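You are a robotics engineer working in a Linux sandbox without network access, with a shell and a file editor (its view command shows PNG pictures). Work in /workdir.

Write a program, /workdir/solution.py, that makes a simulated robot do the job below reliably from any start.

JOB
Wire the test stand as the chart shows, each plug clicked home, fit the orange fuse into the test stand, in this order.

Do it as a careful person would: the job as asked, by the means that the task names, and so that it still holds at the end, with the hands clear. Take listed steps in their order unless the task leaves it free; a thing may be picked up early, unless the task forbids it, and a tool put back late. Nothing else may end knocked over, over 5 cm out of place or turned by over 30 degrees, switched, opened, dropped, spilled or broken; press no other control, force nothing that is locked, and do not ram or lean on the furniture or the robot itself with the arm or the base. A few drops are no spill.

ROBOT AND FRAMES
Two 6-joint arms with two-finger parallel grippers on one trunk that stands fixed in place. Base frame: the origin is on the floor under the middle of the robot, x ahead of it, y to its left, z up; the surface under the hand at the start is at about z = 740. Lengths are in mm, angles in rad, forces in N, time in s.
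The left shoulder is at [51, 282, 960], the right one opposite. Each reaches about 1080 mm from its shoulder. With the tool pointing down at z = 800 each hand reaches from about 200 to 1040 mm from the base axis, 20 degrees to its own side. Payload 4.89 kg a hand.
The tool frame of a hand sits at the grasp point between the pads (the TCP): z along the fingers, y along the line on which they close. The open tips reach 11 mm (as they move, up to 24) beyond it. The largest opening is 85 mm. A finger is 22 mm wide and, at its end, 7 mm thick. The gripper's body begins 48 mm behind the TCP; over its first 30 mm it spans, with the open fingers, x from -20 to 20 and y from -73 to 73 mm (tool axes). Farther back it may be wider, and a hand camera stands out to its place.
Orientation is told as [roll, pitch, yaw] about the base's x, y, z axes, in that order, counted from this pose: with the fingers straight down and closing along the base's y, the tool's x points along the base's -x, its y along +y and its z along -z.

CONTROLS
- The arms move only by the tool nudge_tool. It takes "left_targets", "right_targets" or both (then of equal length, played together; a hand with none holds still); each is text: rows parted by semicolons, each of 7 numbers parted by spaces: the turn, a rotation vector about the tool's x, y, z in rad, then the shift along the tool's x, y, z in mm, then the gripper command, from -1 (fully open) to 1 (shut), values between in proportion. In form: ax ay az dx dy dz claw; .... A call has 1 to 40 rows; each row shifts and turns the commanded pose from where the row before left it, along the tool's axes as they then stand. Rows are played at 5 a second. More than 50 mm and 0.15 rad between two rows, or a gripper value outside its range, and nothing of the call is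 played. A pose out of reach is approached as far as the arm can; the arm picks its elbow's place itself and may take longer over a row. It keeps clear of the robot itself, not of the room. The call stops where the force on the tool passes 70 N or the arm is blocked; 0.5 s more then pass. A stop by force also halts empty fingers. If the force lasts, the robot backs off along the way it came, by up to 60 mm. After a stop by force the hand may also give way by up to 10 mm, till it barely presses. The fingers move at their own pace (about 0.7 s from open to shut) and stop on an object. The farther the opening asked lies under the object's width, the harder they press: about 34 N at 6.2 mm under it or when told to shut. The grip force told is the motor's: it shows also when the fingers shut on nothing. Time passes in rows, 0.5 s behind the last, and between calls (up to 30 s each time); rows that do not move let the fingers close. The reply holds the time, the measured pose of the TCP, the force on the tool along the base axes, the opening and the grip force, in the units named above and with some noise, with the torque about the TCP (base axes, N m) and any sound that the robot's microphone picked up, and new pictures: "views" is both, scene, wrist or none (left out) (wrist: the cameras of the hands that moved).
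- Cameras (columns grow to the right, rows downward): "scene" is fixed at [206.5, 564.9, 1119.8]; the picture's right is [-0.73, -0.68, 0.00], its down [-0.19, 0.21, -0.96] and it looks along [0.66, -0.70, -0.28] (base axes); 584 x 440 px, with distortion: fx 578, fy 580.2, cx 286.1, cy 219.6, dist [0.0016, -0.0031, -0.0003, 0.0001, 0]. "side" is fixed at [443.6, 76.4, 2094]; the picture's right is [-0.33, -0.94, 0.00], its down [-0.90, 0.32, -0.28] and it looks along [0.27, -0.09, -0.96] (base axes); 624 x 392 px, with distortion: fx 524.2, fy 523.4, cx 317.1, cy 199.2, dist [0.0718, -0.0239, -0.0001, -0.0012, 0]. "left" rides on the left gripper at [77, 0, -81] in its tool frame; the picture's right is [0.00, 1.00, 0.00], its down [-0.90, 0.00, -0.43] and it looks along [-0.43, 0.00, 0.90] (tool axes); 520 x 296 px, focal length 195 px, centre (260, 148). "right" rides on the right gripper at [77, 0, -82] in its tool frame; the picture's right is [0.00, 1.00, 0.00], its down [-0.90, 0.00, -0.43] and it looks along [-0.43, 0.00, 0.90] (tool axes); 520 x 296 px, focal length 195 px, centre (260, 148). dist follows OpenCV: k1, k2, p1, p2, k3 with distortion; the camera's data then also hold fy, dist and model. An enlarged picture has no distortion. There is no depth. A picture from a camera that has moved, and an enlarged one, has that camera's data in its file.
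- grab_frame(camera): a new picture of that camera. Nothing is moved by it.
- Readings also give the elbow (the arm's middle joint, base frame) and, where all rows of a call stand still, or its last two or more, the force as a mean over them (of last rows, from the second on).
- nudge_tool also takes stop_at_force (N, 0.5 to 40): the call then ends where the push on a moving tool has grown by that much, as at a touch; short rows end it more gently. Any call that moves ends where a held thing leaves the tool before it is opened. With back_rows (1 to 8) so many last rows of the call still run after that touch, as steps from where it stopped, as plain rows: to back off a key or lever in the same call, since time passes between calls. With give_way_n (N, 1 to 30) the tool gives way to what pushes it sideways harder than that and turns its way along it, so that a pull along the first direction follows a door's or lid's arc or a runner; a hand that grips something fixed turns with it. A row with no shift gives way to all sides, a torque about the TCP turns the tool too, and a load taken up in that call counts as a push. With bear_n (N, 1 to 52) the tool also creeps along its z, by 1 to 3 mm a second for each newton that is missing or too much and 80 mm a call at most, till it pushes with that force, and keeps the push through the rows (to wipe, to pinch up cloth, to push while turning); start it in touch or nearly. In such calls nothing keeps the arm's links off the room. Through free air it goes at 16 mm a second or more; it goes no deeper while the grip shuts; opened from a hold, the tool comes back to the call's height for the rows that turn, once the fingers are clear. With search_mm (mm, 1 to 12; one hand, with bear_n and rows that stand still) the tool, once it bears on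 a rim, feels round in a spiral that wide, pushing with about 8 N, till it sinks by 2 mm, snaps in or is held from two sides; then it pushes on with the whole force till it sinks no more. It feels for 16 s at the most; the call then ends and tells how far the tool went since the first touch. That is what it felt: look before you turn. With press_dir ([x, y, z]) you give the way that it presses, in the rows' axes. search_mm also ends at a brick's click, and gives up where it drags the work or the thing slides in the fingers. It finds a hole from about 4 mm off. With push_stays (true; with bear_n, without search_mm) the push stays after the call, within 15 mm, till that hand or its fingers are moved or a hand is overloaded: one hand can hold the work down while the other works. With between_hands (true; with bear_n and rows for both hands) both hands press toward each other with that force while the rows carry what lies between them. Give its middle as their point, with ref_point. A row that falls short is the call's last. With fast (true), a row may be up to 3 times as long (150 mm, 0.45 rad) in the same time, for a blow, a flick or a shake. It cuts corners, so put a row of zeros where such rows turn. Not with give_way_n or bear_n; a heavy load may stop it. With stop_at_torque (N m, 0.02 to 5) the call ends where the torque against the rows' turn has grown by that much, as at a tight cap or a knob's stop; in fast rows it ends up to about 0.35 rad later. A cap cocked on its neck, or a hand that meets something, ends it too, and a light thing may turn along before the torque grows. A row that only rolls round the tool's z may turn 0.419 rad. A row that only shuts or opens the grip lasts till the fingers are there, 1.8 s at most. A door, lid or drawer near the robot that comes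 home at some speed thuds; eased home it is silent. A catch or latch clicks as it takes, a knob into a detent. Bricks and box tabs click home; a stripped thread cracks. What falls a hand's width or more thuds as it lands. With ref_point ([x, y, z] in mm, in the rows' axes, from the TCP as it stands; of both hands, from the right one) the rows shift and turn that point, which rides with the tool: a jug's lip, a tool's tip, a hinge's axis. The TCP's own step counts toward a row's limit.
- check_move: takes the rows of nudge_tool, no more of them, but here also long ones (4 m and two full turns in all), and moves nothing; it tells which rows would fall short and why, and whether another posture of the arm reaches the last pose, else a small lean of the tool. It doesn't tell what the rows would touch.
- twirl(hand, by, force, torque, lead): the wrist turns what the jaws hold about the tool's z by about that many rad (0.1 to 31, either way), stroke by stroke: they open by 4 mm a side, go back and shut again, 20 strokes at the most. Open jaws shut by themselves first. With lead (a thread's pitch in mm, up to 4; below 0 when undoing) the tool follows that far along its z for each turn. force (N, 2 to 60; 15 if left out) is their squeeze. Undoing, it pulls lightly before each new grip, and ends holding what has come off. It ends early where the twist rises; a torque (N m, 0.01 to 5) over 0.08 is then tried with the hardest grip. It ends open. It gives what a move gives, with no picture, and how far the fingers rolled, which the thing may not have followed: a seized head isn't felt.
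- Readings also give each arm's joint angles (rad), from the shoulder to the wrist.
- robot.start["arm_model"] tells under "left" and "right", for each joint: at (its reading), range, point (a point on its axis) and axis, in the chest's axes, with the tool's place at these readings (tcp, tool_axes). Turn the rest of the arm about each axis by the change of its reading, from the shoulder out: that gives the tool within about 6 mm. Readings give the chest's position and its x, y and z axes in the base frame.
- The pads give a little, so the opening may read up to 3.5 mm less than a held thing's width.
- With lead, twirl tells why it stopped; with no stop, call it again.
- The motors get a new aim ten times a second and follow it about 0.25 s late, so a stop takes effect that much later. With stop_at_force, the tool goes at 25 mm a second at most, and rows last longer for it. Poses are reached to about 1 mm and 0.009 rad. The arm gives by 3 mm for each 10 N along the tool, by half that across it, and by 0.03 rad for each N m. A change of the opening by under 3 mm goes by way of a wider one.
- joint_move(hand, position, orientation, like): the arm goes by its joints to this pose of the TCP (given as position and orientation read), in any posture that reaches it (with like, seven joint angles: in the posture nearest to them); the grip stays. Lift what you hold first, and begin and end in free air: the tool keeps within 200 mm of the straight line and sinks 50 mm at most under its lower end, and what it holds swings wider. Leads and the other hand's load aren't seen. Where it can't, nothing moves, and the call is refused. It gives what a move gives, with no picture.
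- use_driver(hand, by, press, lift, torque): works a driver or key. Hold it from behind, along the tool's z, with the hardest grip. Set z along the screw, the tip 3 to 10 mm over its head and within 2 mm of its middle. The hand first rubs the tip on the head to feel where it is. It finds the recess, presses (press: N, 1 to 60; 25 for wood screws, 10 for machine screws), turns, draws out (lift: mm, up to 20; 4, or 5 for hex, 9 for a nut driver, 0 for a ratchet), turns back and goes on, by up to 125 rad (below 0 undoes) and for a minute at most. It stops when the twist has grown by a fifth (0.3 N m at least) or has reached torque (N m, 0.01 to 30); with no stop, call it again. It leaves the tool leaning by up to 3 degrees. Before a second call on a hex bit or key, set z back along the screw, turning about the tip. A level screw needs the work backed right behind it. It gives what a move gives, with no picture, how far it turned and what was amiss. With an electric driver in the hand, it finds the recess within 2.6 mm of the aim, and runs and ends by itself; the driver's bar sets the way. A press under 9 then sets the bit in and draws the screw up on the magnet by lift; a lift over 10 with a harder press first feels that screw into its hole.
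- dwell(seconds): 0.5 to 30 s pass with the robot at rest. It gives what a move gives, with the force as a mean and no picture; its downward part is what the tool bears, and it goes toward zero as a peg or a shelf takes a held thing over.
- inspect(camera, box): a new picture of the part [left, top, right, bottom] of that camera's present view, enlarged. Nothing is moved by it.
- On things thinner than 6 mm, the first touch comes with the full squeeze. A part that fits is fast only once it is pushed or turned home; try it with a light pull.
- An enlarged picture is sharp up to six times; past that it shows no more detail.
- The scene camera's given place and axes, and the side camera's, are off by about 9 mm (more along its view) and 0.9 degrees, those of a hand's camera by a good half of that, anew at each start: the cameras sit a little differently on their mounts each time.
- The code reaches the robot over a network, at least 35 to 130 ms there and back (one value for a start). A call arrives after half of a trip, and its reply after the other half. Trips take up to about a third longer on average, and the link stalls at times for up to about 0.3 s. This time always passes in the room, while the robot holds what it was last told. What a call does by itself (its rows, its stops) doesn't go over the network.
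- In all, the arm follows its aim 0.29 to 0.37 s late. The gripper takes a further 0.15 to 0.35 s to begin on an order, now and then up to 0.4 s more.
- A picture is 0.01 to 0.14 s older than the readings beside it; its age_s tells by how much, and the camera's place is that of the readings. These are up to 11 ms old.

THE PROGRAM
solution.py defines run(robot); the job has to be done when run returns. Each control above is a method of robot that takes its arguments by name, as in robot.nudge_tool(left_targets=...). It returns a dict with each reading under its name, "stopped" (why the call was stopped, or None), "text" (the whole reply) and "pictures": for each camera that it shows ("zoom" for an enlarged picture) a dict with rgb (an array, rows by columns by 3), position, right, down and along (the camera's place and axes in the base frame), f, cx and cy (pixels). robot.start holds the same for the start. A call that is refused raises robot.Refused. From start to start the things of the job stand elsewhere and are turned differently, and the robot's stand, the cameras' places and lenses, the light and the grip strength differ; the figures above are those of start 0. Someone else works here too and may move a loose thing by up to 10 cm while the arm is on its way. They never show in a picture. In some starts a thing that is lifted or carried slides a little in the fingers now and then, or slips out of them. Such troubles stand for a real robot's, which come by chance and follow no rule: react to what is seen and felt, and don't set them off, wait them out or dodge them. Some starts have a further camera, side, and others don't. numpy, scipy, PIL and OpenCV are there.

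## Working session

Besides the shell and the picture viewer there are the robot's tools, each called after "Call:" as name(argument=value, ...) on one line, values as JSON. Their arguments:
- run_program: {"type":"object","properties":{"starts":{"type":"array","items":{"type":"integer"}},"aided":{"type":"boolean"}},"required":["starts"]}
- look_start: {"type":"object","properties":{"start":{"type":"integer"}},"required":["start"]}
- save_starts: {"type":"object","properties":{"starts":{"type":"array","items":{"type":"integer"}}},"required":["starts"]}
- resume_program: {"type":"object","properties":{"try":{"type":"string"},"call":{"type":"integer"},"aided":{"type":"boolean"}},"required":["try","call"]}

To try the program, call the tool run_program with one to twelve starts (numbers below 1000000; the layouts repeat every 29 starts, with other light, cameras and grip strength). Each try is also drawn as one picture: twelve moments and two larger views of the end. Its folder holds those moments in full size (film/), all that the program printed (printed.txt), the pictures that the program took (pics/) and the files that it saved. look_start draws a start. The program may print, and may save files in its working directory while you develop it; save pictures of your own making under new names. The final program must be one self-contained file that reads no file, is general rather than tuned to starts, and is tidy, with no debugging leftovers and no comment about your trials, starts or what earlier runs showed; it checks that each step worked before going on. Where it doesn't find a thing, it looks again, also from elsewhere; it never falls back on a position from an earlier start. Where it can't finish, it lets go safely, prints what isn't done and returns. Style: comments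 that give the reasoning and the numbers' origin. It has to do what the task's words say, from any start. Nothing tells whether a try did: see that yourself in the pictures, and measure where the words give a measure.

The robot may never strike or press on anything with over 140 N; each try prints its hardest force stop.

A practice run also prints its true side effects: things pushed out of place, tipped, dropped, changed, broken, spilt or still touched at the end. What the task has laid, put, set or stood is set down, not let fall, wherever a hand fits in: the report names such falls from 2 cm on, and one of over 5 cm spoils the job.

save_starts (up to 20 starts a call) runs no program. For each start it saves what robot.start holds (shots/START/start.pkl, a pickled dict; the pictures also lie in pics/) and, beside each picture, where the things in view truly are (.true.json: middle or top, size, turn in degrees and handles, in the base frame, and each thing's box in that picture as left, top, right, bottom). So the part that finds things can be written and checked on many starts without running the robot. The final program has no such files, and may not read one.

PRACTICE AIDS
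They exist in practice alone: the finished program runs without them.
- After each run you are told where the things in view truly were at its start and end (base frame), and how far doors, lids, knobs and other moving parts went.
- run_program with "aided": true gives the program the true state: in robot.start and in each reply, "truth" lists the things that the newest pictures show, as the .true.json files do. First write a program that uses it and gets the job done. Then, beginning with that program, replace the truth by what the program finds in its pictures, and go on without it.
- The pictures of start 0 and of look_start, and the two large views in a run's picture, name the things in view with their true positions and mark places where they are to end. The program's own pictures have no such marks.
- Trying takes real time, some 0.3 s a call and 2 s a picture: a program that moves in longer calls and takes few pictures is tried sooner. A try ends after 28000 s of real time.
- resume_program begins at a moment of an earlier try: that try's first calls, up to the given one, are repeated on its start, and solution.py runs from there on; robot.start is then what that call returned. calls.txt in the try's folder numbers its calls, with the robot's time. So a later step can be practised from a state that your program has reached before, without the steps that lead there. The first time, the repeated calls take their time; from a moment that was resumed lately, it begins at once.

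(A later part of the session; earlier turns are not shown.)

```bash
cd /workdir; cat src/3_stand.py src/4_things.py src/5_grips.py
```

```text
# ---- Finding the stand -------------------------------------------------------------------------
def disc(radius):
    reach = np.arange(-np.ceil(radius), np.ceil(radius) + 1)
    return (np.linalg.norm(grid(reach, reach), axis=-1) <= radius).astype(np.uint8)


def find_holes(view, stand, slack):
    """Pixels of small dark spots with pale all round, within slack of the row of sockets."""
    per_mm = 3
    ys = np.arange(-215 - 6 * slack, 215 + 6 * slack, 1 / per_mm)
    zs = np.arange(-slack - 8, slack + 8, 1 / per_mm) + SOCKET_Z
    face = to_world(stand, grid([0.0], ys, zs)[0])
    grey = cv2.GaussianBlur(view.sample(view.grey, face), (0, 0), 0.35 * per_mm)
    # The holes are 4.6 and 6.6 mm wide; the plates are plain for 10 mm round them.
    ring = disc(7 * per_mm)
    inner = np.pad(disc(5.5 * per_mm), (len(ring) - len(disc(5.5 * per_mm))) // 2)
    pale = cv2.erode(grey, ring - inner, borderValue=0)
    depth = (1 - cv2.dilate(grey, disc(per_mm)) / (pale + 1)) * (pale > 20)
    count, labels = cv2.connectedComponents((depth > 0.25).astype(np.uint8))
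    found = []
    for label in range(1, count):
        row, column = np.argwhere(labels == label).mean(0).round().astype(int)
        half = len(inner) // 2
        window = np.s_[row - half:row + half + 1, column - half:column + half + 1]
        if grey[window].shape != inner.shape:
            continue
        # Only the rim's half-way level counts, so reflections inside the hole don't.
        darkness = (pale[row, column] - grey[window]) / (pale[row, column] - grey[row, column])
        weight = np.clip((darkness - 0.25) / 0.4, 0, 1) * inner
        found.append(view.project(np.tensordot(weight, face[window], 2) / weight.sum()))
    return np.reshape(found, (-1, 2))


def match_row(points, z):
    """The stand pose that puts at least six sockets on these points, or None."""
    spots = points[:, 0] + 1j * points[:, 1]
    model = 1j * HOLES[:, 1]
    best, result = 5.0, None
    for a, b in product(spots, repeat=2):
        for i, j in combinations(range(len(model)), 2):
            # The uncalibrated camera's height may be off enough to stretch the row by 6 %.
            factor = (a - b) / (model[i] - model[j])
            if abs(abs(factor) - 1) > 0.06 or abs(np.angle(factor, deg=True)) > 40:
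                continue
            origin = a - factor * model[i]
            miss = np.abs((origin + factor * model)[:, None] - spots).min(1)
            score = np.clip(1 - (miss / 4) ** 2, 0, 1).sum()
            if score > best:
                best = score
                result = level(np.angle(factor, deg=True), (origin.real, origin.imag, z))
    return result


def pair_holes(view, stand, slack):
    """The sockets seen in a view, as (points in the stand frame, pixels)."""
    pixels = find_holes(view, stand, slack)
    if not len(pixels):
        return HOLES[:0], pixels
    world = to_world(stand, HOLES)
    miss = np.linalg.norm(view.project(world)[:, None] - pixels, axis=-1)
    mutual = miss.argmin(0)[miss.argmin(1)] == np.arange(len(HOLES))
    seen = mutual & (miss.min(1) < slack * view.scale(world.mean(0)))
    return HOLES[seen], pixels[miss.argmin(1)[seen]]


def adjust(stand, sightings):
    """Stand pose and camera fix that best explain one camera's (view, points, pixels)."""
    # A mount is off by about 5 mm (more along the view) and 0.5 degrees,
    # and a hole is found to about 0.25 pixels.
    spread = np.array([30.0, 30.0, 30.0, 30.0, 4.0, 4.0, 9.0, 0.4, 0.4, 0.4])

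    def misses(x):
        place, fix = stand @ level(x[3], x[:3]), offset(x[4:])
        return np.concatenate([(view.project(to_world(place, points), view.told @ fix) - pixels)
                               for view, points, pixels in sightings]).ravel()

    x = least_squares(lambda x: np.r_[misses(x) / 0.25, x / spread], np.zeros(len(spread)),
                      loss="soft_l1", f_scale=2.0).x
    return stand @ level(x[3], x[:3]), offset(x[4:]), np.median(np.abs(misses(x)))


# ---- Finding plugs and the fuse ----------------------------------------------------------------
def on_table(frame):
    """How far a pose may be off, in its own axes, if the thing can only slide and turn."""
    upright = np.abs(frame[2, :3]) > 0.7
    return np.r_[np.where(upright, 0.01, 3), np.where(upright, 8, 0.01)]


def ring(x, radius):
    turn = np.linspace(0, 2 * np.pi, 24, endpoint=False)
    return np.stack([np.full_like(turn, x), radius * np.cos(turn), radius * np.sin(turn)], -1)


def patch(x, y, z=0.0):
    """Points 1 mm apart that fill a level rectangle."""
    return grid(np.arange(x[0], x[1] + 0.1), np.arange(y[0], y[1] + 0.1), [z]).reshape(-1, 3)


def mean_at(views, images, frame, points):
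    return np.mean([view.sample(image, to_world(frame, points))
                    for view, image in zip(views, images)])


class Plug:
    """Its frame: origin in the middle of the coloured barrel, x toward the pin."""
    radius, half_length, boot_end = 6.5, 13.0, -25.0
    rest_height = radius
    width = 2 * radius                          # between the pads
    shape = np.vstack([ring(half_length, radius), ring(-half_length, radius), ring(-16.6, 4.3)])
    rest_pitch = 0.0
    handy_yaws = (0, 40, -40, 80, -80)          # to the stand, for laying it down
    grip_turns = (0, 180)                       # of the hand to the thing
    loose = (4, 4, 5, 0.01, 12, 10)             # a rough pose's errors; a plug's roll can't be seen
    body = patch((-half_length, half_length), (-radius, radius))    # where pads can touch it
    inside = patch((-11, 11), (-5, 5))
    outside = [patch((16, 20), (-5, 5)), patch((-22, -16), (-6, 6)),
               patch((-11, 11), (9, 11)), patch((-11, 11), (-11, -9))]

    def __init__(self, colour, socket=None):
        self.colour, self.socket = colour, socket
        self.name = f"{colour} plug"
        self.pin = 14.0 if colour == "blue" else 10.0
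        self.nose = self.half_length + self.pin
        self.whole = np.vstack([self.shape, ring(self.nose, 2.5), ring(-37, 3)])    # with some cable

    def forwardness(self, views, frame):
        """Above 0 if this is the right way round: a black boot, then the cable, follow behind."""
        shares, greys = [view.share(self.colour) for view in views], [view.grey for view in views]
        cable = max(mean_at(views, shares, frame, patch((-34, -28), (y, y))) for y in range(-3, 4))
        boot = mean_at(views, greys, frame, patch((-23, -19), (-1, 1)))
        return cable - boot / mean_at(views, greys, frame, self.inside)


class Fuse:
    """Its frame: origin in the middle of the orange body, x toward the blades, y across both."""
    colour, name, socket = "orange", "orange fuse", None
    half_length, rest_height, width, pin, nose = 11.0, 4.8, 29.0, 7.0, 18.0
    shape = np.vstack([corners((-10.8, -14.2, -4.2), (10.8, 14.2, 4.2)),
                       corners((-10.8, -14.7, -4.7), (-7.5, 14.7, 4.7))])
    whole = np.vstack([shape, corners((11, -12, -1), (nose, 12, 1))])
    rest_pitch = 1.6                            # the cap is thicker than the body
    handy_yaws = (180, 135, -135, 90, -90, 45, -45)
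    grip_turns = np.arange(0, 360, 22.5)        # with its blades it is as long as it is wide
    loose = (4, 4, 5, 12, 12, 10)
    body = grid(np.linspace(-11, 11, 12), np.linspace(-14.2, 14.2, 15), (-4, 0, 4)).reshape(-1, 3)

    def forwardness(self, views, frame):
        """How much the two blades stand out against what lies between, beside and beyond."""
        total = 0.0
        for view, side in product(views, (-1, 1)):
            def colour(x, y):
                points = to_world(frame, patch(x, y) * (1, side, 1))
                return np.log(np.median(view.sample(view.rgb, points), 0) + 5)
            blade = colour((14, 16), (6, 10))
            total += min(np.linalg.norm(blade - colour(x, y)) for x, y
                         in (((14, 16), (-1, 1)), ((14, 16), (14, 16)), ((21, 23), (6, 10))))
        return total


def cover(view, solids):
    """A picture that is 1 on convex solids, each given by its corners, and 0 elsewhere."""
    image = np.zeros_like(view.grey)
    for solid in solids:
        if to_local(view.frame, solid)[:, 2].min() > 1:
            cv2.fillConvexPoly(image, cv2.convexHull(view.project(solid).round().astype(np.int32)), 1)
    return image


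def masked_share(view, colour, solids):
    return view.share(colour) * (1 - cover(view, solids))


def template(thing, yaw, reach=30):
    """Weights that sum to 1 on the thing and are below 0 round it, for a map of 1 mm cells."""
    weights = np.zeros((2 * reach + 1,) * 2, np.float32)
    for points, weight in [(thing.inside, 1.0)] + [(part, -0.25) for part in thing.outside]:
        cells = np.round(to_world(level(yaw), points)[:, :2]).astype(int) + reach
        np.add.at(weights, tuple(cells.T), weight / len(points))
    return weights


def detect(thing, views, solids, middle, reach, heights):
    """Rough poses of such plugs, best first, where all views agree on a patch of their colour."""
    shares = [masked_share(view, thing.colour, solids) for view in views]
    cells = grid(*(np.arange(m - r, m + r) for m, r in zip(middle, reach)), heights)
    agreed = np.min([view.sample(share, cells) for view, share in zip(views, shares)], axis=0)
    yaws = np.arange(0, 360, 10)
    best, best_yaw = np.zeros_like(agreed), np.zeros_like(agreed)
    for yaw in yaws:
        score = cv2.filter2D(agreed, -1, template(thing, yaw), borderType=cv2.BORDER_CONSTANT)
        best_yaw[score.reshape(best.shape) > best] = yaw
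        best = np.maximum(best, score.reshape(best.shape))
    found = []
    while best.max() > 0.55:            # cables that lie side by side score up to 0.45
        peak = np.unravel_index(best.argmax(), best.shape)
        frame = level(best_yaw[peak], cells[peak])
        found.append(right_way_round(thing, views, frame))
        local = to_local(frame, cells)
        best[(np.abs(local[..., 0]) < 24) & (np.abs(local[..., 1]) < 0.85 * thing.width)] = 0
    return found


def locate_fuse(views, stand, middle, reach):
    """The middle of the orange lump that all views agree on, on the table or the stand, or None."""
    cells = grid(*(np.arange(m - r, m + r, 3) for m, r in zip(middle, reach)),
                 stand[2, 3] + np.arange(-9, 135, 3))
    agreed = np.min([view.sample(view.share("orange"), cells) for view in views], axis=0) > 0.5
    x, y, z = np.moveaxis(to_local(stand, cells), -1, 0)
    agreed &= ~((x > 150) & (z > 40))                           # the chart shows a fuse too
    agreed &= ~((np.abs(x - 59) < 58) & (np.abs(y) < 232) & (z < 17))   # the board is brown
    density = uniform_filter(agreed.astype(float), 7)
    if density.max() < 0.2:                                     # the fuse fills 0.45 or more
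        return None
    peak = cells[np.unravel_index(density.argmax(), density.shape)]
    return cells[agreed & (np.linalg.norm(cells - peak, axis=-1) < 30)].mean(0)


def orient_fuse(views, middle):
    """Rough poses, whichever way up, in which the fuse looks as wide as it does in all views."""
    turns = Rotation.random(4000, 0).as_matrix()
    turns = turns[turns[:, 2, 2] > 0]                           # its two faces are alike
    angles = np.linspace(0, np.pi, 8, endpoint=False)
    ways = np.array([np.cos(angles), np.sin(angles)])
    misfit = np.zeros(len(turns))
    for view in views:
        pixels = np.argwhere(view.share("orange") > 0.5)[:, ::-1]
        pixels = pixels[np.linalg.norm(pixels - view.project(middle), axis=1)
                        < 26 * view.scale(middle)]
        if len(pixels):
            model = view.project(middle + Fuse.shape @ turns.transpose(0, 2, 1))
            misfit += np.abs(np.ptp(model @ ways, axis=1) - np.ptp(pixels @ ways, axis=0)).sum(1)
    return [pose(turn, middle) for turn in turns[np.argsort(misfit)[:6]]]


def right_way_round(thing, views, frame):
    return max(frame, frame @ level(180), key=lambda way: thing.forwardness(views, way))


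def measure(thing, views, guesses, table):
    """The exact pose from rough ones and views from several sides, and how well it fits."""
    frame, _ = max((fit(thing, views, guess, thing.loose) for guess in guesses),
                   key=lambda result: result[1])
    frame, quality = fit(thing, views, right_way_round(thing, views, frame), thing.loose)
    # Height and lean are seen to about 1 mm and 3 degrees only; the table gives them far better.
    flat = lying(thing, (*frame[:2, 3], table), heading(frame[:3, 0]))
    flat, flat_quality = fit(thing, views, flat, on_table(flat))
    if frame[2, 3] < flat[2, 3] + 2.5 and flat_quality > 0.85 * quality:
        return flat, flat_quality
    return frame, quality


def settled(thing, frame, table):
    """The pose that a leaning thing would have if it sank onto a face, at its lowest point."""
    axis = np.abs(frame[2, :3]).argmax()
    lean, _ = Rotation.align_vectors([UP], [frame[:3, axis] * np.sign(frame[2, axis])])
    result = pose(lean.as_matrix() @ frame[:3, :3], frame[:3, 3])
    lowest, bottom = (to_world(at, thing.shape)[:, 2].min() for at in (frame, result))
    return shifted(result, UP * (max(lowest, table) - bottom))


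def lying(thing, spot, yaw):
    return level(yaw, spot + thing.rest_height * UP) @ offset([0, 0, 0, 0, thing.rest_pitch, 0])


def outline(view, shape, frame):
    """Points of a convex shape about 1 mm apart on its outline, and the outward normals there."""
    pixels = view.project(to_world(frame, shape))
    hull = cv2.convexHull(pixels.astype(np.float32), returnPoints=False).ravel()
    points, normals = [], []
    for a, b in zip(hull, np.roll(hull, -1)):
        along = pixels[b] - pixels[a]
        count = int(np.linalg.norm(along) / view.scale(frame[:3, 3]) + 0.7)
        for share in (np.arange(count) + 0.5) / max(count, 1):
            points.append(shape[a] + share * (shape[b] - shape[a]))
            normals.append(unit(np.array([along[1], -along[0]])))
    return np.array(points), np.array(normals)


def find_edges(view, share, shape, frame, reach):
    """Where the colour ends near the shape's outline: (points, normals, pixels), and their part."""
    points, normals = outline(view, shape, frame)
    pixels, scale = view.project(to_world(frame, points)), view.scale(frame[:3, 3])
    steps = np.arange(-reach - 1, reach + 1.01, 0.2)
    profile = sample(share, pixels[:, None] + normals[:, None] * steps[:, None] * scale, np.nan)
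    drop = np.nan_to_num(profile[:, :-10] - profile[:, 10:])    # over 2 mm, round steps[5:-5]
    middle = (drop - 0.1 * np.abs(steps[5:-5])).argmax(1)
    window = np.take_along_axis(profile, middle[:, None] + np.arange(11), 1)
    height = window[:, 0] - window[:, -1]
    seen = height > 0.5
    filled = (window[seen] - window[seen, -1:]) / height[seen, None]
    at = steps[middle[seen]] + 0.2 * (filled.sum(1) - 0.5)
    edges = pixels[seen] + normals[seen] * at[:, None] * scale
    return (points[seen], normals[seen], edges), seen.mean()


def fit(thing, views, frame, spread):
    """The pose whose outline lies on the colour's edges, and the part of the outline that does.

    spread tells how far the first guess may be off: three shifts and three turns in its own axes.
    """
    shares = [view.share(thing.colour) for view in views]
    spread, x = np.r_[spread, 0.4], np.zeros(7)     # the last: blur swells or shrinks an outline
    for reach in (4.0, 3.0, 2.0, 1.2, 1.2):
        edges, parts = zip(*(find_edges(view, share, thing.shape, frame @ offset(x[:6]), reach)
                             for view, share in zip(views, shares)))

        def misses(x):
            moved = frame @ offset(x[:6])
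            return np.concatenate([
                ((view.project(to_world(moved, points)) - pixels) * normals).sum(1)
                / view.scale(frame[:3, 3]) + x[6]
                for view, (points, normals, pixels) in zip(views, edges)])

        # Neighbouring edge points err together, so each counts as good to 0.6 mm only.
        x = least_squares(lambda x: np.r_[misses(x) / 0.6, x / spread], x, loss="soft_l1",
                          f_scale=0.5, x_scale=spread).x
    good = np.abs(misses(x)) < 0.6
    return frame @ offset(x[:6]), np.mean(parts) * good.sum() / max(len(good), 1)


def runs_under(view, colour, plugs, solids):
    """Whether the cables of both plugs end at the stand without meeting."""
    scale = view.scale(plugs[0][:3, 3])
    lead = (masked_share(view, colour, solids) > 0.3).astype(np.uint8)
    ends = view.project([to_world(plug, [(0, 0, 0), (-32, 0, -3)]) for plug in plugs]).astype(int)
    for middle, behind_boot in ends:
        cv2.line(lead, middle, behind_boot, 1, int(6 * scale))
    _, labels = cv2.connectedComponents(cv2.dilate(lead, disc(1)))
    parts = {labels[row, column] for column, row in np.clip(ends[:, 0], 0, PICTURE.astype(int) - 1)}
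    at_stand = set(labels[cv2.dilate(cover(view, solids), disc(5 * scale)) > 0])
    return len(parts) == 2 and parts <= at_stand


def obstacles(thing, frame, views, solids, table):
    """Points round the thing that all views show as filled: cables, plugs, fuse, fuse board."""
    across = np.arange(-75, 76, 1.5)
    cells = grid(across + frame[0, 3], across + frame[1, 3], table + np.arange(2, 60, 2.0))
    height = cells[..., 2] - table
    pixels = [view.project(cells) for view in views]

    def votes(images):
        return np.sum([sample(image, at) > 0.4 for image, at in zip(images, pixels)], axis=0)

    def grown(view, image, by):
        return cv2.dilate(image, disc(by * view.scale(frame[:3, 3])))

    # Three views tell the height of a thin cable well, but not that of a thick thing. So those
    # get their known heights: 7 mm for fuse board, pins and boots, 17 for that board's holder.
    filled = (votes([1 - view.share("table") for view in views]) == len(views)) & (height < 8)
    filled |= (votes([view.share("pink") for view in views]) == len(views)) & (height < 18)
    cables = np.zeros_like(filled)
    for colour in ("red", "orange", "yellow", "blue"):
        shares = [masked_share(view, colour, solids) for view in views]
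        filled |= (votes(shares) == len(views)) & (height < 14)
        thick = [grown(view, -grown(view, -share, 3.5), 6) for view, share in zip(views, shares)]
        cables |= votes([share - blob for share, blob in zip(shares, thick)]) == len(views)
    itself = votes([grown(view, cover(view, [to_world(frame, thing.whole)]), 1.5) for view in views])
    return cells[(filled & (itself < 2)) | (cables & (itself < len(views)))]


# ---- Choosing a grip ---------------------------------------------------------------------------
HOVER = 60.0                 # from this far back the camera sees the thing past the fingers
# tool: the tool's pose in the thing's frame; span: the thing's width between the pads
Grip = namedtuple("Grip", "tool span opening cost")
Plan = namedtuple("Plan", "score grip goal")        # goal: the pose that the thing is taken to


def backed_off(tool, by=HOVER):
    return tool @ pose(at=(0, 0, -by))


def tip_length(opening):
    """The fingertips swing from 11 mm beyond the TCP when open to 24.2 mm when shut."""
    return 24.2 - 13.2 * (opening / WIDEST) ** 2.7


def hand_boxes(opening, tip):
    """Pads, knuckles, linkage in three steps, wrist, camera with its way in; in the tool frame."""
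    half = opening / 2
    return [((-11, -half - 7.5, -90), (11, half + 7.5, tip)),
            ((-11, -half - 15, -90), (11, half + 15, tip - 9)),
            ((-20, -half - 33, -90), (20, half + 33, tip - 38)),
            ((-20, -half / 2 - 47, -90), (20, half / 2 + 47, -28)),
            ((-20, -66, -90), (20, 66, -40)),
            ((-45, -45, -330), (45, 45, -78)),
            ((45, -22, -120 - HOVER), (105, 22, -76))]


@lru_cache
def hand_edges(opening, tip):
    """Points 5 mm apart on the edges of the hand's boxes."""
    points = []
    for low, high in hand_boxes(opening, tip):
        for a, b in combinations(corners(low, high), 2):
            if np.count_nonzero(a != b) == 1:
                points.append(np.linspace(a, b, int(np.linalg.norm(b - a) / 5) + 2))
    return np.vstack(points)


def make_grip(thing, heading_frame, tilt, along, dip, opening, cost):
    """The fingertips' middle is `along` the hand's heading, their lowest corner `dip` down."""
    tips = heading_frame @ tool_pose((along, 0, 11 * abs(np.sin(np.radians(tilt))) - dip), 0, tilt)
    span = np.ptp(to_local(heading_frame, thing.whole)[:, 1])
    return Grip(tips @ pose(at=(0, 0, -tip_length(thing.width))), span, opening, cost)


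def fitting_grips(thing):
    """Grips with which the thing can be pushed home. Costs are in mm of clearance."""
    if isinstance(thing, Plug):
        # Leaning back keeps the hand off the stand and gains reach, but shortens the hold.
        return [make_grip(thing, level(0), tilt, along, dip, opening,
                          0.1 * abs(tilt - 15) - 0.3 * along + 0.2 * (26 - opening)
                          + 0.8 * (5.5 - dip))
                for tilt, along, dip, opening
                in product((5, 10, 15, 20, 25, 30), (0, -2.5, -5), (5.5, 4), (26, 22, 18.5))]
    # The fuse lies flat and has to stand, so the hand leans one way to take it and the other
    # way to fit it. Its lowest corner stays near the cap, to keep the fingers above the holder.
    return [make_grip(thing, level(180), -tilt, 5 - 11 * np.cos(np.radians(tilt)), 3.9, opening,
                      0.2 * abs(tilt - 42) + 0.2 * (44 - opening))
            for tilt, opening in product((38, 42, 46), (44, 39, 35))]


def turning_grips(fuse):
    """Grips that turn a fuse between standing and lying: the fitting ones, from every edge."""
    return [grip._replace(tool=offset([0, 0, 0, face, 0, 0]) @ level(turn) @ grip.tool)
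            for grip, face, turn in product(fitting_grips(fuse), (0, 180), (0, 90, 180, 270))]


def hold_depth(thing, tool):
    """How far inside its pad's edges the thing touches, on the worse side."""
    x, y, z = to_local(tool, thing.body).T
    depth = np.minimum(11 - np.abs(x), tip_length(thing.width) - z)
    return min(depth[side * y > (side * y).max() - 1].max() for side in (-1, 1))


def moving_grips(thing):
    """Grips that are only good for laying the thing elsewhere."""
    grips = []
    for turn in thing.grip_turns:
        across = to_local(level(turn), thing.whole)[:, 1]
        heading_frame = level(turn) @ pose(at=(0, (across.min() + across.max()) / 2, 0))
        slant = 2 * abs(np.sin(np.radians(2 * turn))) + abs(np.sin(np.radians(turn)))
        for tilt, along, higher, gap in product((0, 15, -15, 28, 42), (0, -5, 5, -9, 9), (0, 2, 4),
                                                (13, 6)):
            # A leaning finger holds near its lowest corner, so that is brought toward the middle.
            grip = make_grip(thing, heading_frame, tilt, along + 0.15 * tilt,
                             thing.rest_height - 1 - higher, np.ptp(across) + gap,
                             slant + 0.04 * abs(tilt) + 0.03 * along ** 2 + 0.2 * (13 - gap))
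            depth = hold_depth(thing, grip.tool)
            if depth > 1.4:
                grips.append(grip._replace(cost=grip.cost + max(0.0, 5.5 - depth)))
    return grips


def raking_grips(thing):
    """Shut fingers that lean back, their lowest corner as far beyond the thing as may be."""
    grips = []
    for tilt, turn, beyond, aside in product((20, 35, 50), (0, 90, -90),
                                             np.arange(-4, thing.width / 2 + 9, 3),
                                             np.linspace(-0.4, 0.4, 5) * thing.width):
        corner = offset([beyond, aside, 2.5 - thing.rest_height, 0, -tilt, 0])
        tool = corner @ tool_pose((7.5 if turn else 11, 0, tip_length(0)), turn)
        cost = 0.03 * tilt + 0.03 * abs(turn) + 0.3 * abs(aside) - 0.4 * beyond
        grips.append(Grip(tool, 0, 0, cost))
    return grips


def hand_distance(thing, tool, opening, points):
    """How far each point is from the hand; below 0 inside it."""
    local = to_local(tool, points)
    return np.min([box_distance(local, *box)
                   for box in hand_boxes(opening, tip_length(thing.width))], axis=0)
```

```bash
cd /workdir; sed -n 1,400p src/6_job.py
```

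```text
# ---- The job -----------------------------------------------------------------------------------
CARRY = 75.0                 # a carried plug's height: above the fitted ones, yet dragging little
HOIST = 380.0                # a lead is 450 long: held this high, it hangs free but for its end
LET_GO = 12.0                # opening beyond a thing's width to leave it; sockets are 42 apart
ROOMY = 6.0                  # more room than this round the fingers makes a grip no better
GIVE = 0.3                   # mm by which the arm yields to each newton
ATTEMPTS = 5
BATTERY = (36, 182, 72)      # where the stand is gripped: the battery is 72 mm deep
FUSE_SPOT = (-130, 490, 0)   # left of where the leads are dragged
# These views cover the table from its front edge, up to 275 mm before the stand, to the chart.
SURVEY_SPOTS = [(-145, 300), (-145, -30), (-145, -310), (50, 400), (-145, 520), (50, 80),
                (50, -310)]
# held: the thing's pose in the tool frame; origin: its pose on the table when it was taken
Load = namedtuple("Load", "hand thing held origin")


class Job:
    def __init__(self, robot):
        self.robot = robot
        self.hands = self.left, self.right = Hand(robot, "left"), Hand(robot, "right")
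        self.active = None
        self.load = None
        self.stand = level(0, (850, -70, NOMINAL_TABLE))    # only to aim the first look
        self.wall = -550.0                      # its y in the stand frame; till seen, the nearest
        self.filled = {}                        # the plugs that are in, by socket
        self.fuse_clear = self.fuse_in = False
        self.last_seen = {}                     # by colour: where to look first
        # Colours of leads: looked over; under the stand; to be hoisted and laid anew.
        self.looked_over, self.caught, self.tangled = set(), set(), set()
        self.bad_grips = []                     # tool poses at which a grip has failed
        self.setbacks = 0

    @property
    def table(self):
        return self.stand[2, 3]

    @property
    def yaw(self):
        return heading(self.stand[:3, 0])

    def on_stand(self, frame):
        return to_local(self.stand, frame[:3, 3])

    # -- Getting about --
    def off_wall(self, hand, frame):
        """Room between wall and wrist joint, less the joint's housing and the door frame."""
        return to_local(self.stand, hand.posture(frame)[2])[1] - self.wall - 95

    def spare_reach(self, hand, frame):
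        """mm of reach to spare at a tool pose; below 0 also at the joint's stop or the wall."""
        spare, spin, _ = hand.posture(frame)
        downward = frame[2, 2] < -0.5
        if abs(spin) < hand.spin_limit - 8 and self.off_wall(hand, frame) > 0 and downward:
            return spare
        return -1.0

    def over(self, frame, height=TRAVEL):
        return shifted(frame, UP * max(0.0, self.table + height - frame[2, 3]))

    def travel(self, hand, goal):
        """Take the empty hand to a pose, by a way that is above everything on the table."""
        if self.active is not hand:
            self.park()
            self.active = hand
        if not hand.move(self.over(hand.pose), self.over(goal), goal, rest=SETTLE):
            raise Setback(f"the {hand.name} arm was stopped: {hand.stopped}")

    def park(self):
        """Draw back the arm that was at work (at first, both), so that the other has room."""
        for hand in self.hands if self.active is None else [self.active]:
            hand.move(self.over(hand.pose), tool_pose((450, 300 * hand.side, self.table + 280)))

    def view_from(self, hand, target, camera_offset, yaw=0.0, roll=0.0):
        """Bring the camera to an offset from the target, or as near to that as the arm reaches."""
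        hand.width = WIDEST
        camera_at = target + camera_offset
        room = self.off_wall(hand, hand.aim(camera_at, target, yaw, roll))
        camera_at = camera_at + self.stand[:3, 1] * max(0.0, 20 - room)
        back = unit((hand.base - camera_at) * [1, 1, 0])
        for retreat in range(0, 500, 10):
            frame = self.over(hand.aim(camera_at + retreat * back, target, yaw, roll))
            if self.spare_reach(hand, frame) > 15:
                return self.travel(hand, frame)
        raise Setback("no view in reach")

    def nearer_hand(self, point):
        return min(self.hands, key=lambda hand: np.linalg.norm(hand.base - point)
                   - 60 * (hand is self.active))

    # -- The stand --
    def find_stand(self):
        """Look for the row of sockets, be they open or filled."""
        for hand, aside in ((self.left, 0), (self.right, -150), (self.left, 150)):
            guess = level(0, self.stand[:3, 3] + (0, aside, 0))
            middle = to_world(guess, (0, 70, SOCKET_Z))
            self.view_from(hand, middle, (-260, 0, 190))
            points = []
            for along in (-180, 0, 180):
                view = hand.look(middle + (0, along, 0), 2.5)
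                points += list(view.onto_level(find_holes(view, guess, 45), middle[2]))
                for plug in {plug.colour: plug for plug in self.filled.values()}.values():
                    points += [to_world(frame, (plug.half_length, 0, 0)) for frame
                               in detect(plug, [view], [], middle, (150, 400), [middle[2]])]
            found = match_row(np.reshape(points, (-1, 3)), self.table)
            if found is not None:
                self.stand = found
                return
        raise Setback("the test stand was not found")

    def calibrate(self, hand):
        """Fix stand and camera mount together. Only turns between views tell them apart."""
        views = []
        for bearing, rise, roll, along in ((0, 100, 0, 30), (-40, 135, -15, 0), (-10, 175, 20, -30),
                                           (35, 125, -10, 0), (15, 170, -20, 0)):
            yaw = self.yaw + bearing * hand.side
            target = to_world(self.stand, (0, 30 + (70 + along) * hand.side, SOCKET_Z))
            away = to_world(level(yaw), (-np.sqrt(215 ** 2 - rise ** 2), 0, rise))
            self.view_from(hand, target, away, yaw, roll * hand.side)
            views.append(hand.look(target, 2.2))
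        for slack in (32, 14, 6):       # two uncalibrated cameras may differ by 25 mm
            sightings = [(view, *pair_holes(view, self.stand, slack)) for view in views]
            if sum(len(points) for _, points, _ in sightings) < 12:
                raise Setback("too few sockets were seen to calibrate the camera")
            self.stand, hand.fix, miss = adjust(self.stand, sightings)
            for view in views:
                view.frame = view.told @ hand.fix
        if miss > 1:
            raise Setback("the views of the sockets don't agree")

    def find_wall(self):
        """The table ends at a wall on the right, which the right hand's first picture shows."""
        view = View(self.robot.start["pictures"]["right"], self.right.fix, self.right.gains)
        ys = np.arange(self.wall - 90, self.wall + 1, 2)
        strip = to_world(self.stand, grid(np.arange(-210, -130, 5), ys, [0])[:, :, 0])
        green = np.median(view.sample(view.share("table"), strip), axis=0) > 0.5
        if green.any():
            self.wall = ys[green.argmax()]

    def track_stand(self, hand, y):
        """See where the stand is now, with the arm that will work there: arms differ by 1 mm."""
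        target = to_world(self.stand, (0, y, SOCKET_Z))
        near = [name for name, at in SOCKETS.items() if name not in self.filled and abs(at - y) < 130]
        for aside in (0, 70, -70):
            self.view_from(hand, target, to_world(level(self.yaw), (-190, aside, 150)), self.yaw)
            view = hand.look(target, 1.8)
            points, pixels = pair_holes(view, self.stand, 12)
            if len(points) > len(near) / 2:
                break
        else:
            self.find_stand()
            raise Setback("the stand was not where it had been")

        def moved(x):
            return self.stand @ level(x[2], (*x[:2], 0))

        # The weak pull toward the last pose only decides what one or two holes leave open.
        x = least_squares(lambda x: np.r_[(view.project(to_world(moved(x), points)) - pixels).ravel(),
                                          x * (0.05, 0.05, 0.3)],
                          np.zeros(3), loss="soft_l1", f_scale=0.5).x
        debug("track", hand.name, len(points), x)
        self.stand = moved(x)

    def home(self, thing):
        """The thing's pose when it is fitted."""
        if isinstance(thing, Plug):
            return self.stand @ pose(at=(-thing.half_length, SOCKETS[thing.socket], SOCKET_Z))
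        return self.stand @ offset([*(HOLDER + thing.half_length * UP), 0, -90, 0]) @ level(180)

    # -- Planning --
    def boxes(self):
        """Stand and fitted plugs, in the stand frame."""
        return STAND_BOXES + [((-40, SOCKETS[name] - 8, SOCKET_Z - 8),
                               (0, SOCKETS[name] + 8, SOCKET_Z + 8)) for name in self.filled]

    def solids(self):
        return [to_world(self.stand, corners(*box)) for box in self.boxes()]

    def clearance(self, thing, tool, opening):
        """The hand's least distance from stand and chart, less a margin; below 0 in the table."""
        points = to_local(self.stand, to_world(tool, hand_edges(opening, tip_length(thing.width))))
        if points[:, 2].min() < 0.4:
            return -np.inf
        # The chart is taken to stand as near as it ever does, unless that has led nowhere.
        leeway = (min(60, 20 * self.setbacks), 0, 0)
        fixed = self.boxes() + [np.add(box, leeway) for box in CHART_BOXES]
        tips = to_world(self.stand, np.vstack([corners(*box) for box in fixed]))
        return min(min(box_distance(points, *box).min() for box in fixed),
                   hand_distance(thing, tool, opening, tips).min()) - 1.5

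    def room(self, thing, tool, opening, loose):
        """The hand's distance from loose points; below 0, the more so the more are in its way."""
        distance = hand_distance(thing, tool, opening, loose)
        if distance.min(initial=ROOMY) > 0:
            return distance.min(initial=ROOMY)
        # What lies on the table stops a finger; a cable in the air just swings aside.
        weights = np.where(loose[distance <= 0, 2] < self.table + 18, 1.0, 0.05)
        return -1 - 0.8 * np.sqrt(weights.sum())

    def plan(self, hand, thing, frame, grips, goals, loose=np.zeros((0, 3)), least_room=0.0):
        """The best grip and goal that are in reach and clear at both ends, or None."""
        best = None
        fingertips = corners((-11, -20, 20), (11, 20, 20))
        for grip in sorted(grips, key=lambda grip: grip.cost):
            if best is not None and best.score >= ROOMY - grip.cost:
                break
            tool = frame @ grip.tool
            reach = min(self.spare_reach(hand, tool), self.spare_reach(hand, backed_off(tool)))
            clearance = self.clearance(thing, tool, grip.opening) if reach >= 8 else 0
            room = self.room(thing, tool, grip.opening, loose) if clearance > 0 else -np.inf
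            if room <= least_room:
                continue
            merit = min(room, clearance) - grip.cost
            for bad in self.bad_grips:
                apart = np.linalg.norm(to_world(tool, fingertips) - to_world(bad, fingertips), axis=1)
                merit -= max(0.0, 8 - apart.max())
            for rank, goal in enumerate(goals):
                if best is not None and best.score >= merit - 0.1 * rank:
                    break
                end = goal @ grip.tool
                spare = min(reach, self.spare_reach(hand, end), 30)
                score = merit - 0.1 * (30 - spare) - 0.1 * rank
                if (spare >= 8 and (best is None or score > best.score)
                        and self.clearance(thing, end, grip.span and grip.span + LET_GO) > 0):
                    best = Plan(score, grip, goal)
        return best

    def able_hands(self, thing, frame):
        """The hands that could fit the thing from this pose if nothing loose were near."""
        plans = {hand: self.plan(hand, thing, frame, fitting_grips(thing), [self.home(thing)])
                 for hand in self.hands}
        return sorted((hand for hand in self.hands if plans[hand]),
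                      key=lambda hand: -plans[hand].score - 0.5 * (hand is self.active))

    # -- Looking for things --
    def look(self, hand, target, zoom):
        view = hand.look(target, zoom)
        board, battery = (cover(view, [solid]) for solid in self.solids()[:2])
        view.board = cv2.dilate(board, disc(5 * view.scale(target))) * (1 - battery)
        return view

    def survey(self, spot, aside=0.0):
        """A view from above of 500 x 280 mm of the table."""
        hand = self.nearer_hand(spot)
        self.view_from(hand, spot, (-80, aside, 320))
        return self.look(hand, spot, 1.7)

    def spots(self, colour):
        """Where to look for a thing: where it was last, then all over."""
        spots = [to_world(self.stand, (x, y, 0)) for x, y in SURVEY_SPOTS]
        if colour in self.last_seen:
            spots.insert(0, np.array([*self.last_seen[colour][:2], self.table]))
        return spots

    def find_plugs(self, colour):
        """Rough poses of the loose plugs of a lead."""
        for aside, spot in product((0, 130, -130), self.spots(colour)):
            found = detect(Plug(colour), [self.survey(spot, aside)], self.solids(), spot,
                           (170, 280), [self.table + Plug.rest_height])
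            if found:
                self.last_seen[colour] = np.mean([frame[:3, 3] for frame in found], axis=0)
                return found
        raise Setback(f"no loose {colour} plug was found")

    def find_fuse(self):
        """The fuse's pose. It takes two views to find: after a fall it may be at any height."""
        for sides, spot in product(((-50, 60), (70, 170), (-170, -70)), self.spots(Fuse.colour)):
            middle = locate_fuse([self.survey(spot, aside) for aside in sides], self.stand, spot,
                                 (170, 280))
            if middle is not None:
                self.last_seen[Fuse.colour] = middle
                return self.examine(self.nearer_hand(middle), Fuse(), pose(at=middle))[0]
        raise Setback("the orange fuse was not found")

    def examine(self, hand, thing, rough):
        """The thing's exact pose and the loose points round it, from three close views."""
        middle = rough[:3, 3]
        x, y, _ = self.on_stand(rough)
        aside = 60 * np.sign(y) * (x > -10)         # beside the stand, look past it
        aside += (0, 35, -35)[self.setbacks % 3]    # after a setback, from elsewhere
        views = []
        for back, side in ((50, 75), (150, 0), (50, -75)):
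            self.view_from(hand, middle, (-back, side + aside, 210))
            views.append(self.look(hand, middle, 2.4))
        if isinstance(thing, Plug):
            heights = self.table + thing.rest_height + np.array([0, 5, 10, 16, 24, 33])
            guesses = sorted(detect(thing, views, self.solids(), middle, (55, 55), heights),
                             key=lambda frame: np.linalg.norm(frame[:2, 3] - middle[:2]))[:1]
        else:
            middle = locate_fuse(views, self.stand, middle, (55, 55))
            guesses = [] if middle is None else orient_fuse(views, middle)
        if not guesses:
            raise Setback(f"the {thing.name} is no longer where it was seen")
        frame, quality = measure(thing, views, guesses, self.table)
        debug("examine", thing.name, self.tell(frame), round(quality, 2), self.error(thing, frame))
        if quality < 0.45:
            raise Setback(f"the {thing.name} was not seen clearly")
        return frame, obstacles(thing, frame, views, self.solids(), self.table)

    def free_spots(self, wanted):
        """The four best spots of bare table near one that is given in the stand frame."""
        wanted = to_world(self.stand, wanted)
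        view = self.survey(wanted)
        cells = grid(wanted[0] + np.arange(-150, 150.0), wanted[1] + np.arange(-220, 220.0),
                     [self.table])[:, :, 0]
        bare = view.sample(masked_share(view, "table", self.solids()), cells) > 0.4
        room = cv2.distanceTransform(np.pad(bare, 1).astype(np.uint8), cv2.DIST_L2, 5)[1:-1, 1:-1]
        cells, room = cells[::15, ::15].reshape(-1, 3), room[::15, ::15].ravel()
        cost = np.linalg.norm(cells - wanted, axis=1) - 5 * np.minimum(room, 55)
        return cells[np.argsort(cost)[:4]]

    def free_places(self, thing, wanted):
        """Poses on such spots from which the thing could be fitted."""
        places = [lying(thing, spot, self.yaw + yaw)
                  for spot in self.free_spots(wanted) for yaw in thing.handy_yaws]
        places = [place for place in places if self.able_hands(thing, place)]
        if not places:
            raise Setback(f"there is no room to lay down the {thing.name}")
        return places

    # -- Handling --
    def take(self, hand, thing, frame, grip, slack=3.0):
        """Grip the thing, after a last look in case it has been moved meanwhile.

        The fingers may stop short, or close on something thinner, by slack.
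        """
        hand.width = grip.opening
        self.bad_grips.append(frame @ grip.tool)        # till it has held
        self.travel(hand, backed_off(frame @ grip.tool))
        seen, quality = fit(thing, [self.look(hand, frame[:3, 3], 3.5)], frame, on_table(frame))
        debug("hover", self.tell(seen), round(quality, 2))
        if quality < 0.4 or np.linalg.norm(seen[:3, 3] - frame[:3, 3]) > 3:
            raise Setback(f"the {thing.name} has moved")
        tool = seen @ grip.tool
        if hand.move(backed_off(tool, 14), step=5, stop_at_force=8):
            hand.move(tool, step=3, stop_at_force=5, rest=1)
        debug("down", to_local(tool, hand.pose[:3, 3]), bool(hand.stopped), hand.force)
        if np.linalg.norm(hand.pose[:3, 3] - tool[:3, 3]) > min(slack, 5):
            hand.move(backed_off(tool))
            raise Setback(f"the fingers met something beside the {thing.name}")
        hand.grip(0)
        debug("grip", hand.opening, hand.force)
        if not max(thing.width - slack, 8) < hand.opening < grip.span + 3:
            self.let_go(hand, grip.opening)
            raise Setback(f"the fingers did not close on the {thing.name} alone")
        self.bad_grips.pop()
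        # The pads have centred the thing and squared it to themselves.
        held = np.linalg.inv(hand.pose) @ seen
        across = np.array([0.0, np.copysign(1, held[1, 1]), 0.0])
        ahead = unit(held[:3, 0] * (1, 0, 1))
        held = pose(np.array([ahead, across, np.cross(ahead, across)]).T, held[:3, 3] * (1, 0, 1))
        self.load = Load(hand, thing, held, seen)

    def take_to_move(self, hand, thing, rough, places):
        """Grip the thing any way that serves to lay it on one of the places; tell which."""
        frame, loose = self.examine(hand, thing, rough)
        resting, grips = settled(thing, frame, self.table), moving_grips(thing)
        if resting[2, 2] < 0.5:
            grips = turning_grips(thing)
            places = places + [place @ offset([0, 0, 0, 180, 0, 0]) for place in places]
        plan = self.plan(hand, thing, resting, grips, places, loose, -np.inf)
        x, y, z = self.on_stand(resting)
        if (plan is None or plan.score < -6) and -65 < x < 0 and abs(y) < 250 and z < 25:
            self.rake(hand, thing, frame)
            raise Setback(f"the {thing.name} had to be drawn off the stand first")
        if plan is None:
            return None
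        debug("aside", hand.name, round(plan.score, 1), tool_angles(plan.grip.tool), plan.grip.tool[:3, 3], round(plan.grip.opening), self.tell(plan.goal))
        tool = np.linalg.inv(frame) @ resting @ plan.grip.tool
        self.take(hand, thing, frame, plan.grip._replace(tool=tool), slack=9)
        self.load = Load(hand, thing, np.linalg.inv(plan.grip.tool), resting)
        return plan.goal

    def grip_fitted(self, hand, thing, frame):
        """Grip a thing that is in its socket or holder."""
        plug = self.filled.pop(thing.socket, None)      # it is not in its own way
        try:
            plan = self.plan(hand, thing, frame, fitting_grips(thing), [frame])
            if plan is None:
                raise Setback(f"the fingers have no room round the {thing.name}")
            self.take(hand, thing, frame, plan.grip)
        finally:
            if plug and not self.load:
                self.filled[plug.socket] = plug

    def rake(self, hand, thing, frame):
        """Draw a thing off the stand's face with shut fingers: behind it, or else on top of it."""
        spot = level(self.yaw, (*frame[:2, 3], self.table + thing.rest_height))
        outward = -55 * self.stand[:3, 0]
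        plan = self.plan(hand, thing, spot, raking_grips(thing), [shifted(spot, outward)])
        if plan is None:
            raise Setback(f"the fingers can't get at the {thing.name}")
        tool = spot @ plan.grip.tool
        above = shifted(tool, 15 * UP)
        hand.width = 0
        self.travel(hand, backed_off(above))
        if hand.move(above, step=5, stop_at_force=6):
            on_top = not hand.move(tool, step=2, stop_at_force=3)
            press = dict(bear_n=5, press_dir=list(-UP @ hand.pose[:3, :3])) if on_top else {}
            debug("rake", tool_angles(plan.grip.tool), plan.grip.tool[:3, 3], on_top, hand.pose[2, 3] - tool[2, 3])
            hand.shift(outward, step=3, **press or dict(stop_at_force=10))
```

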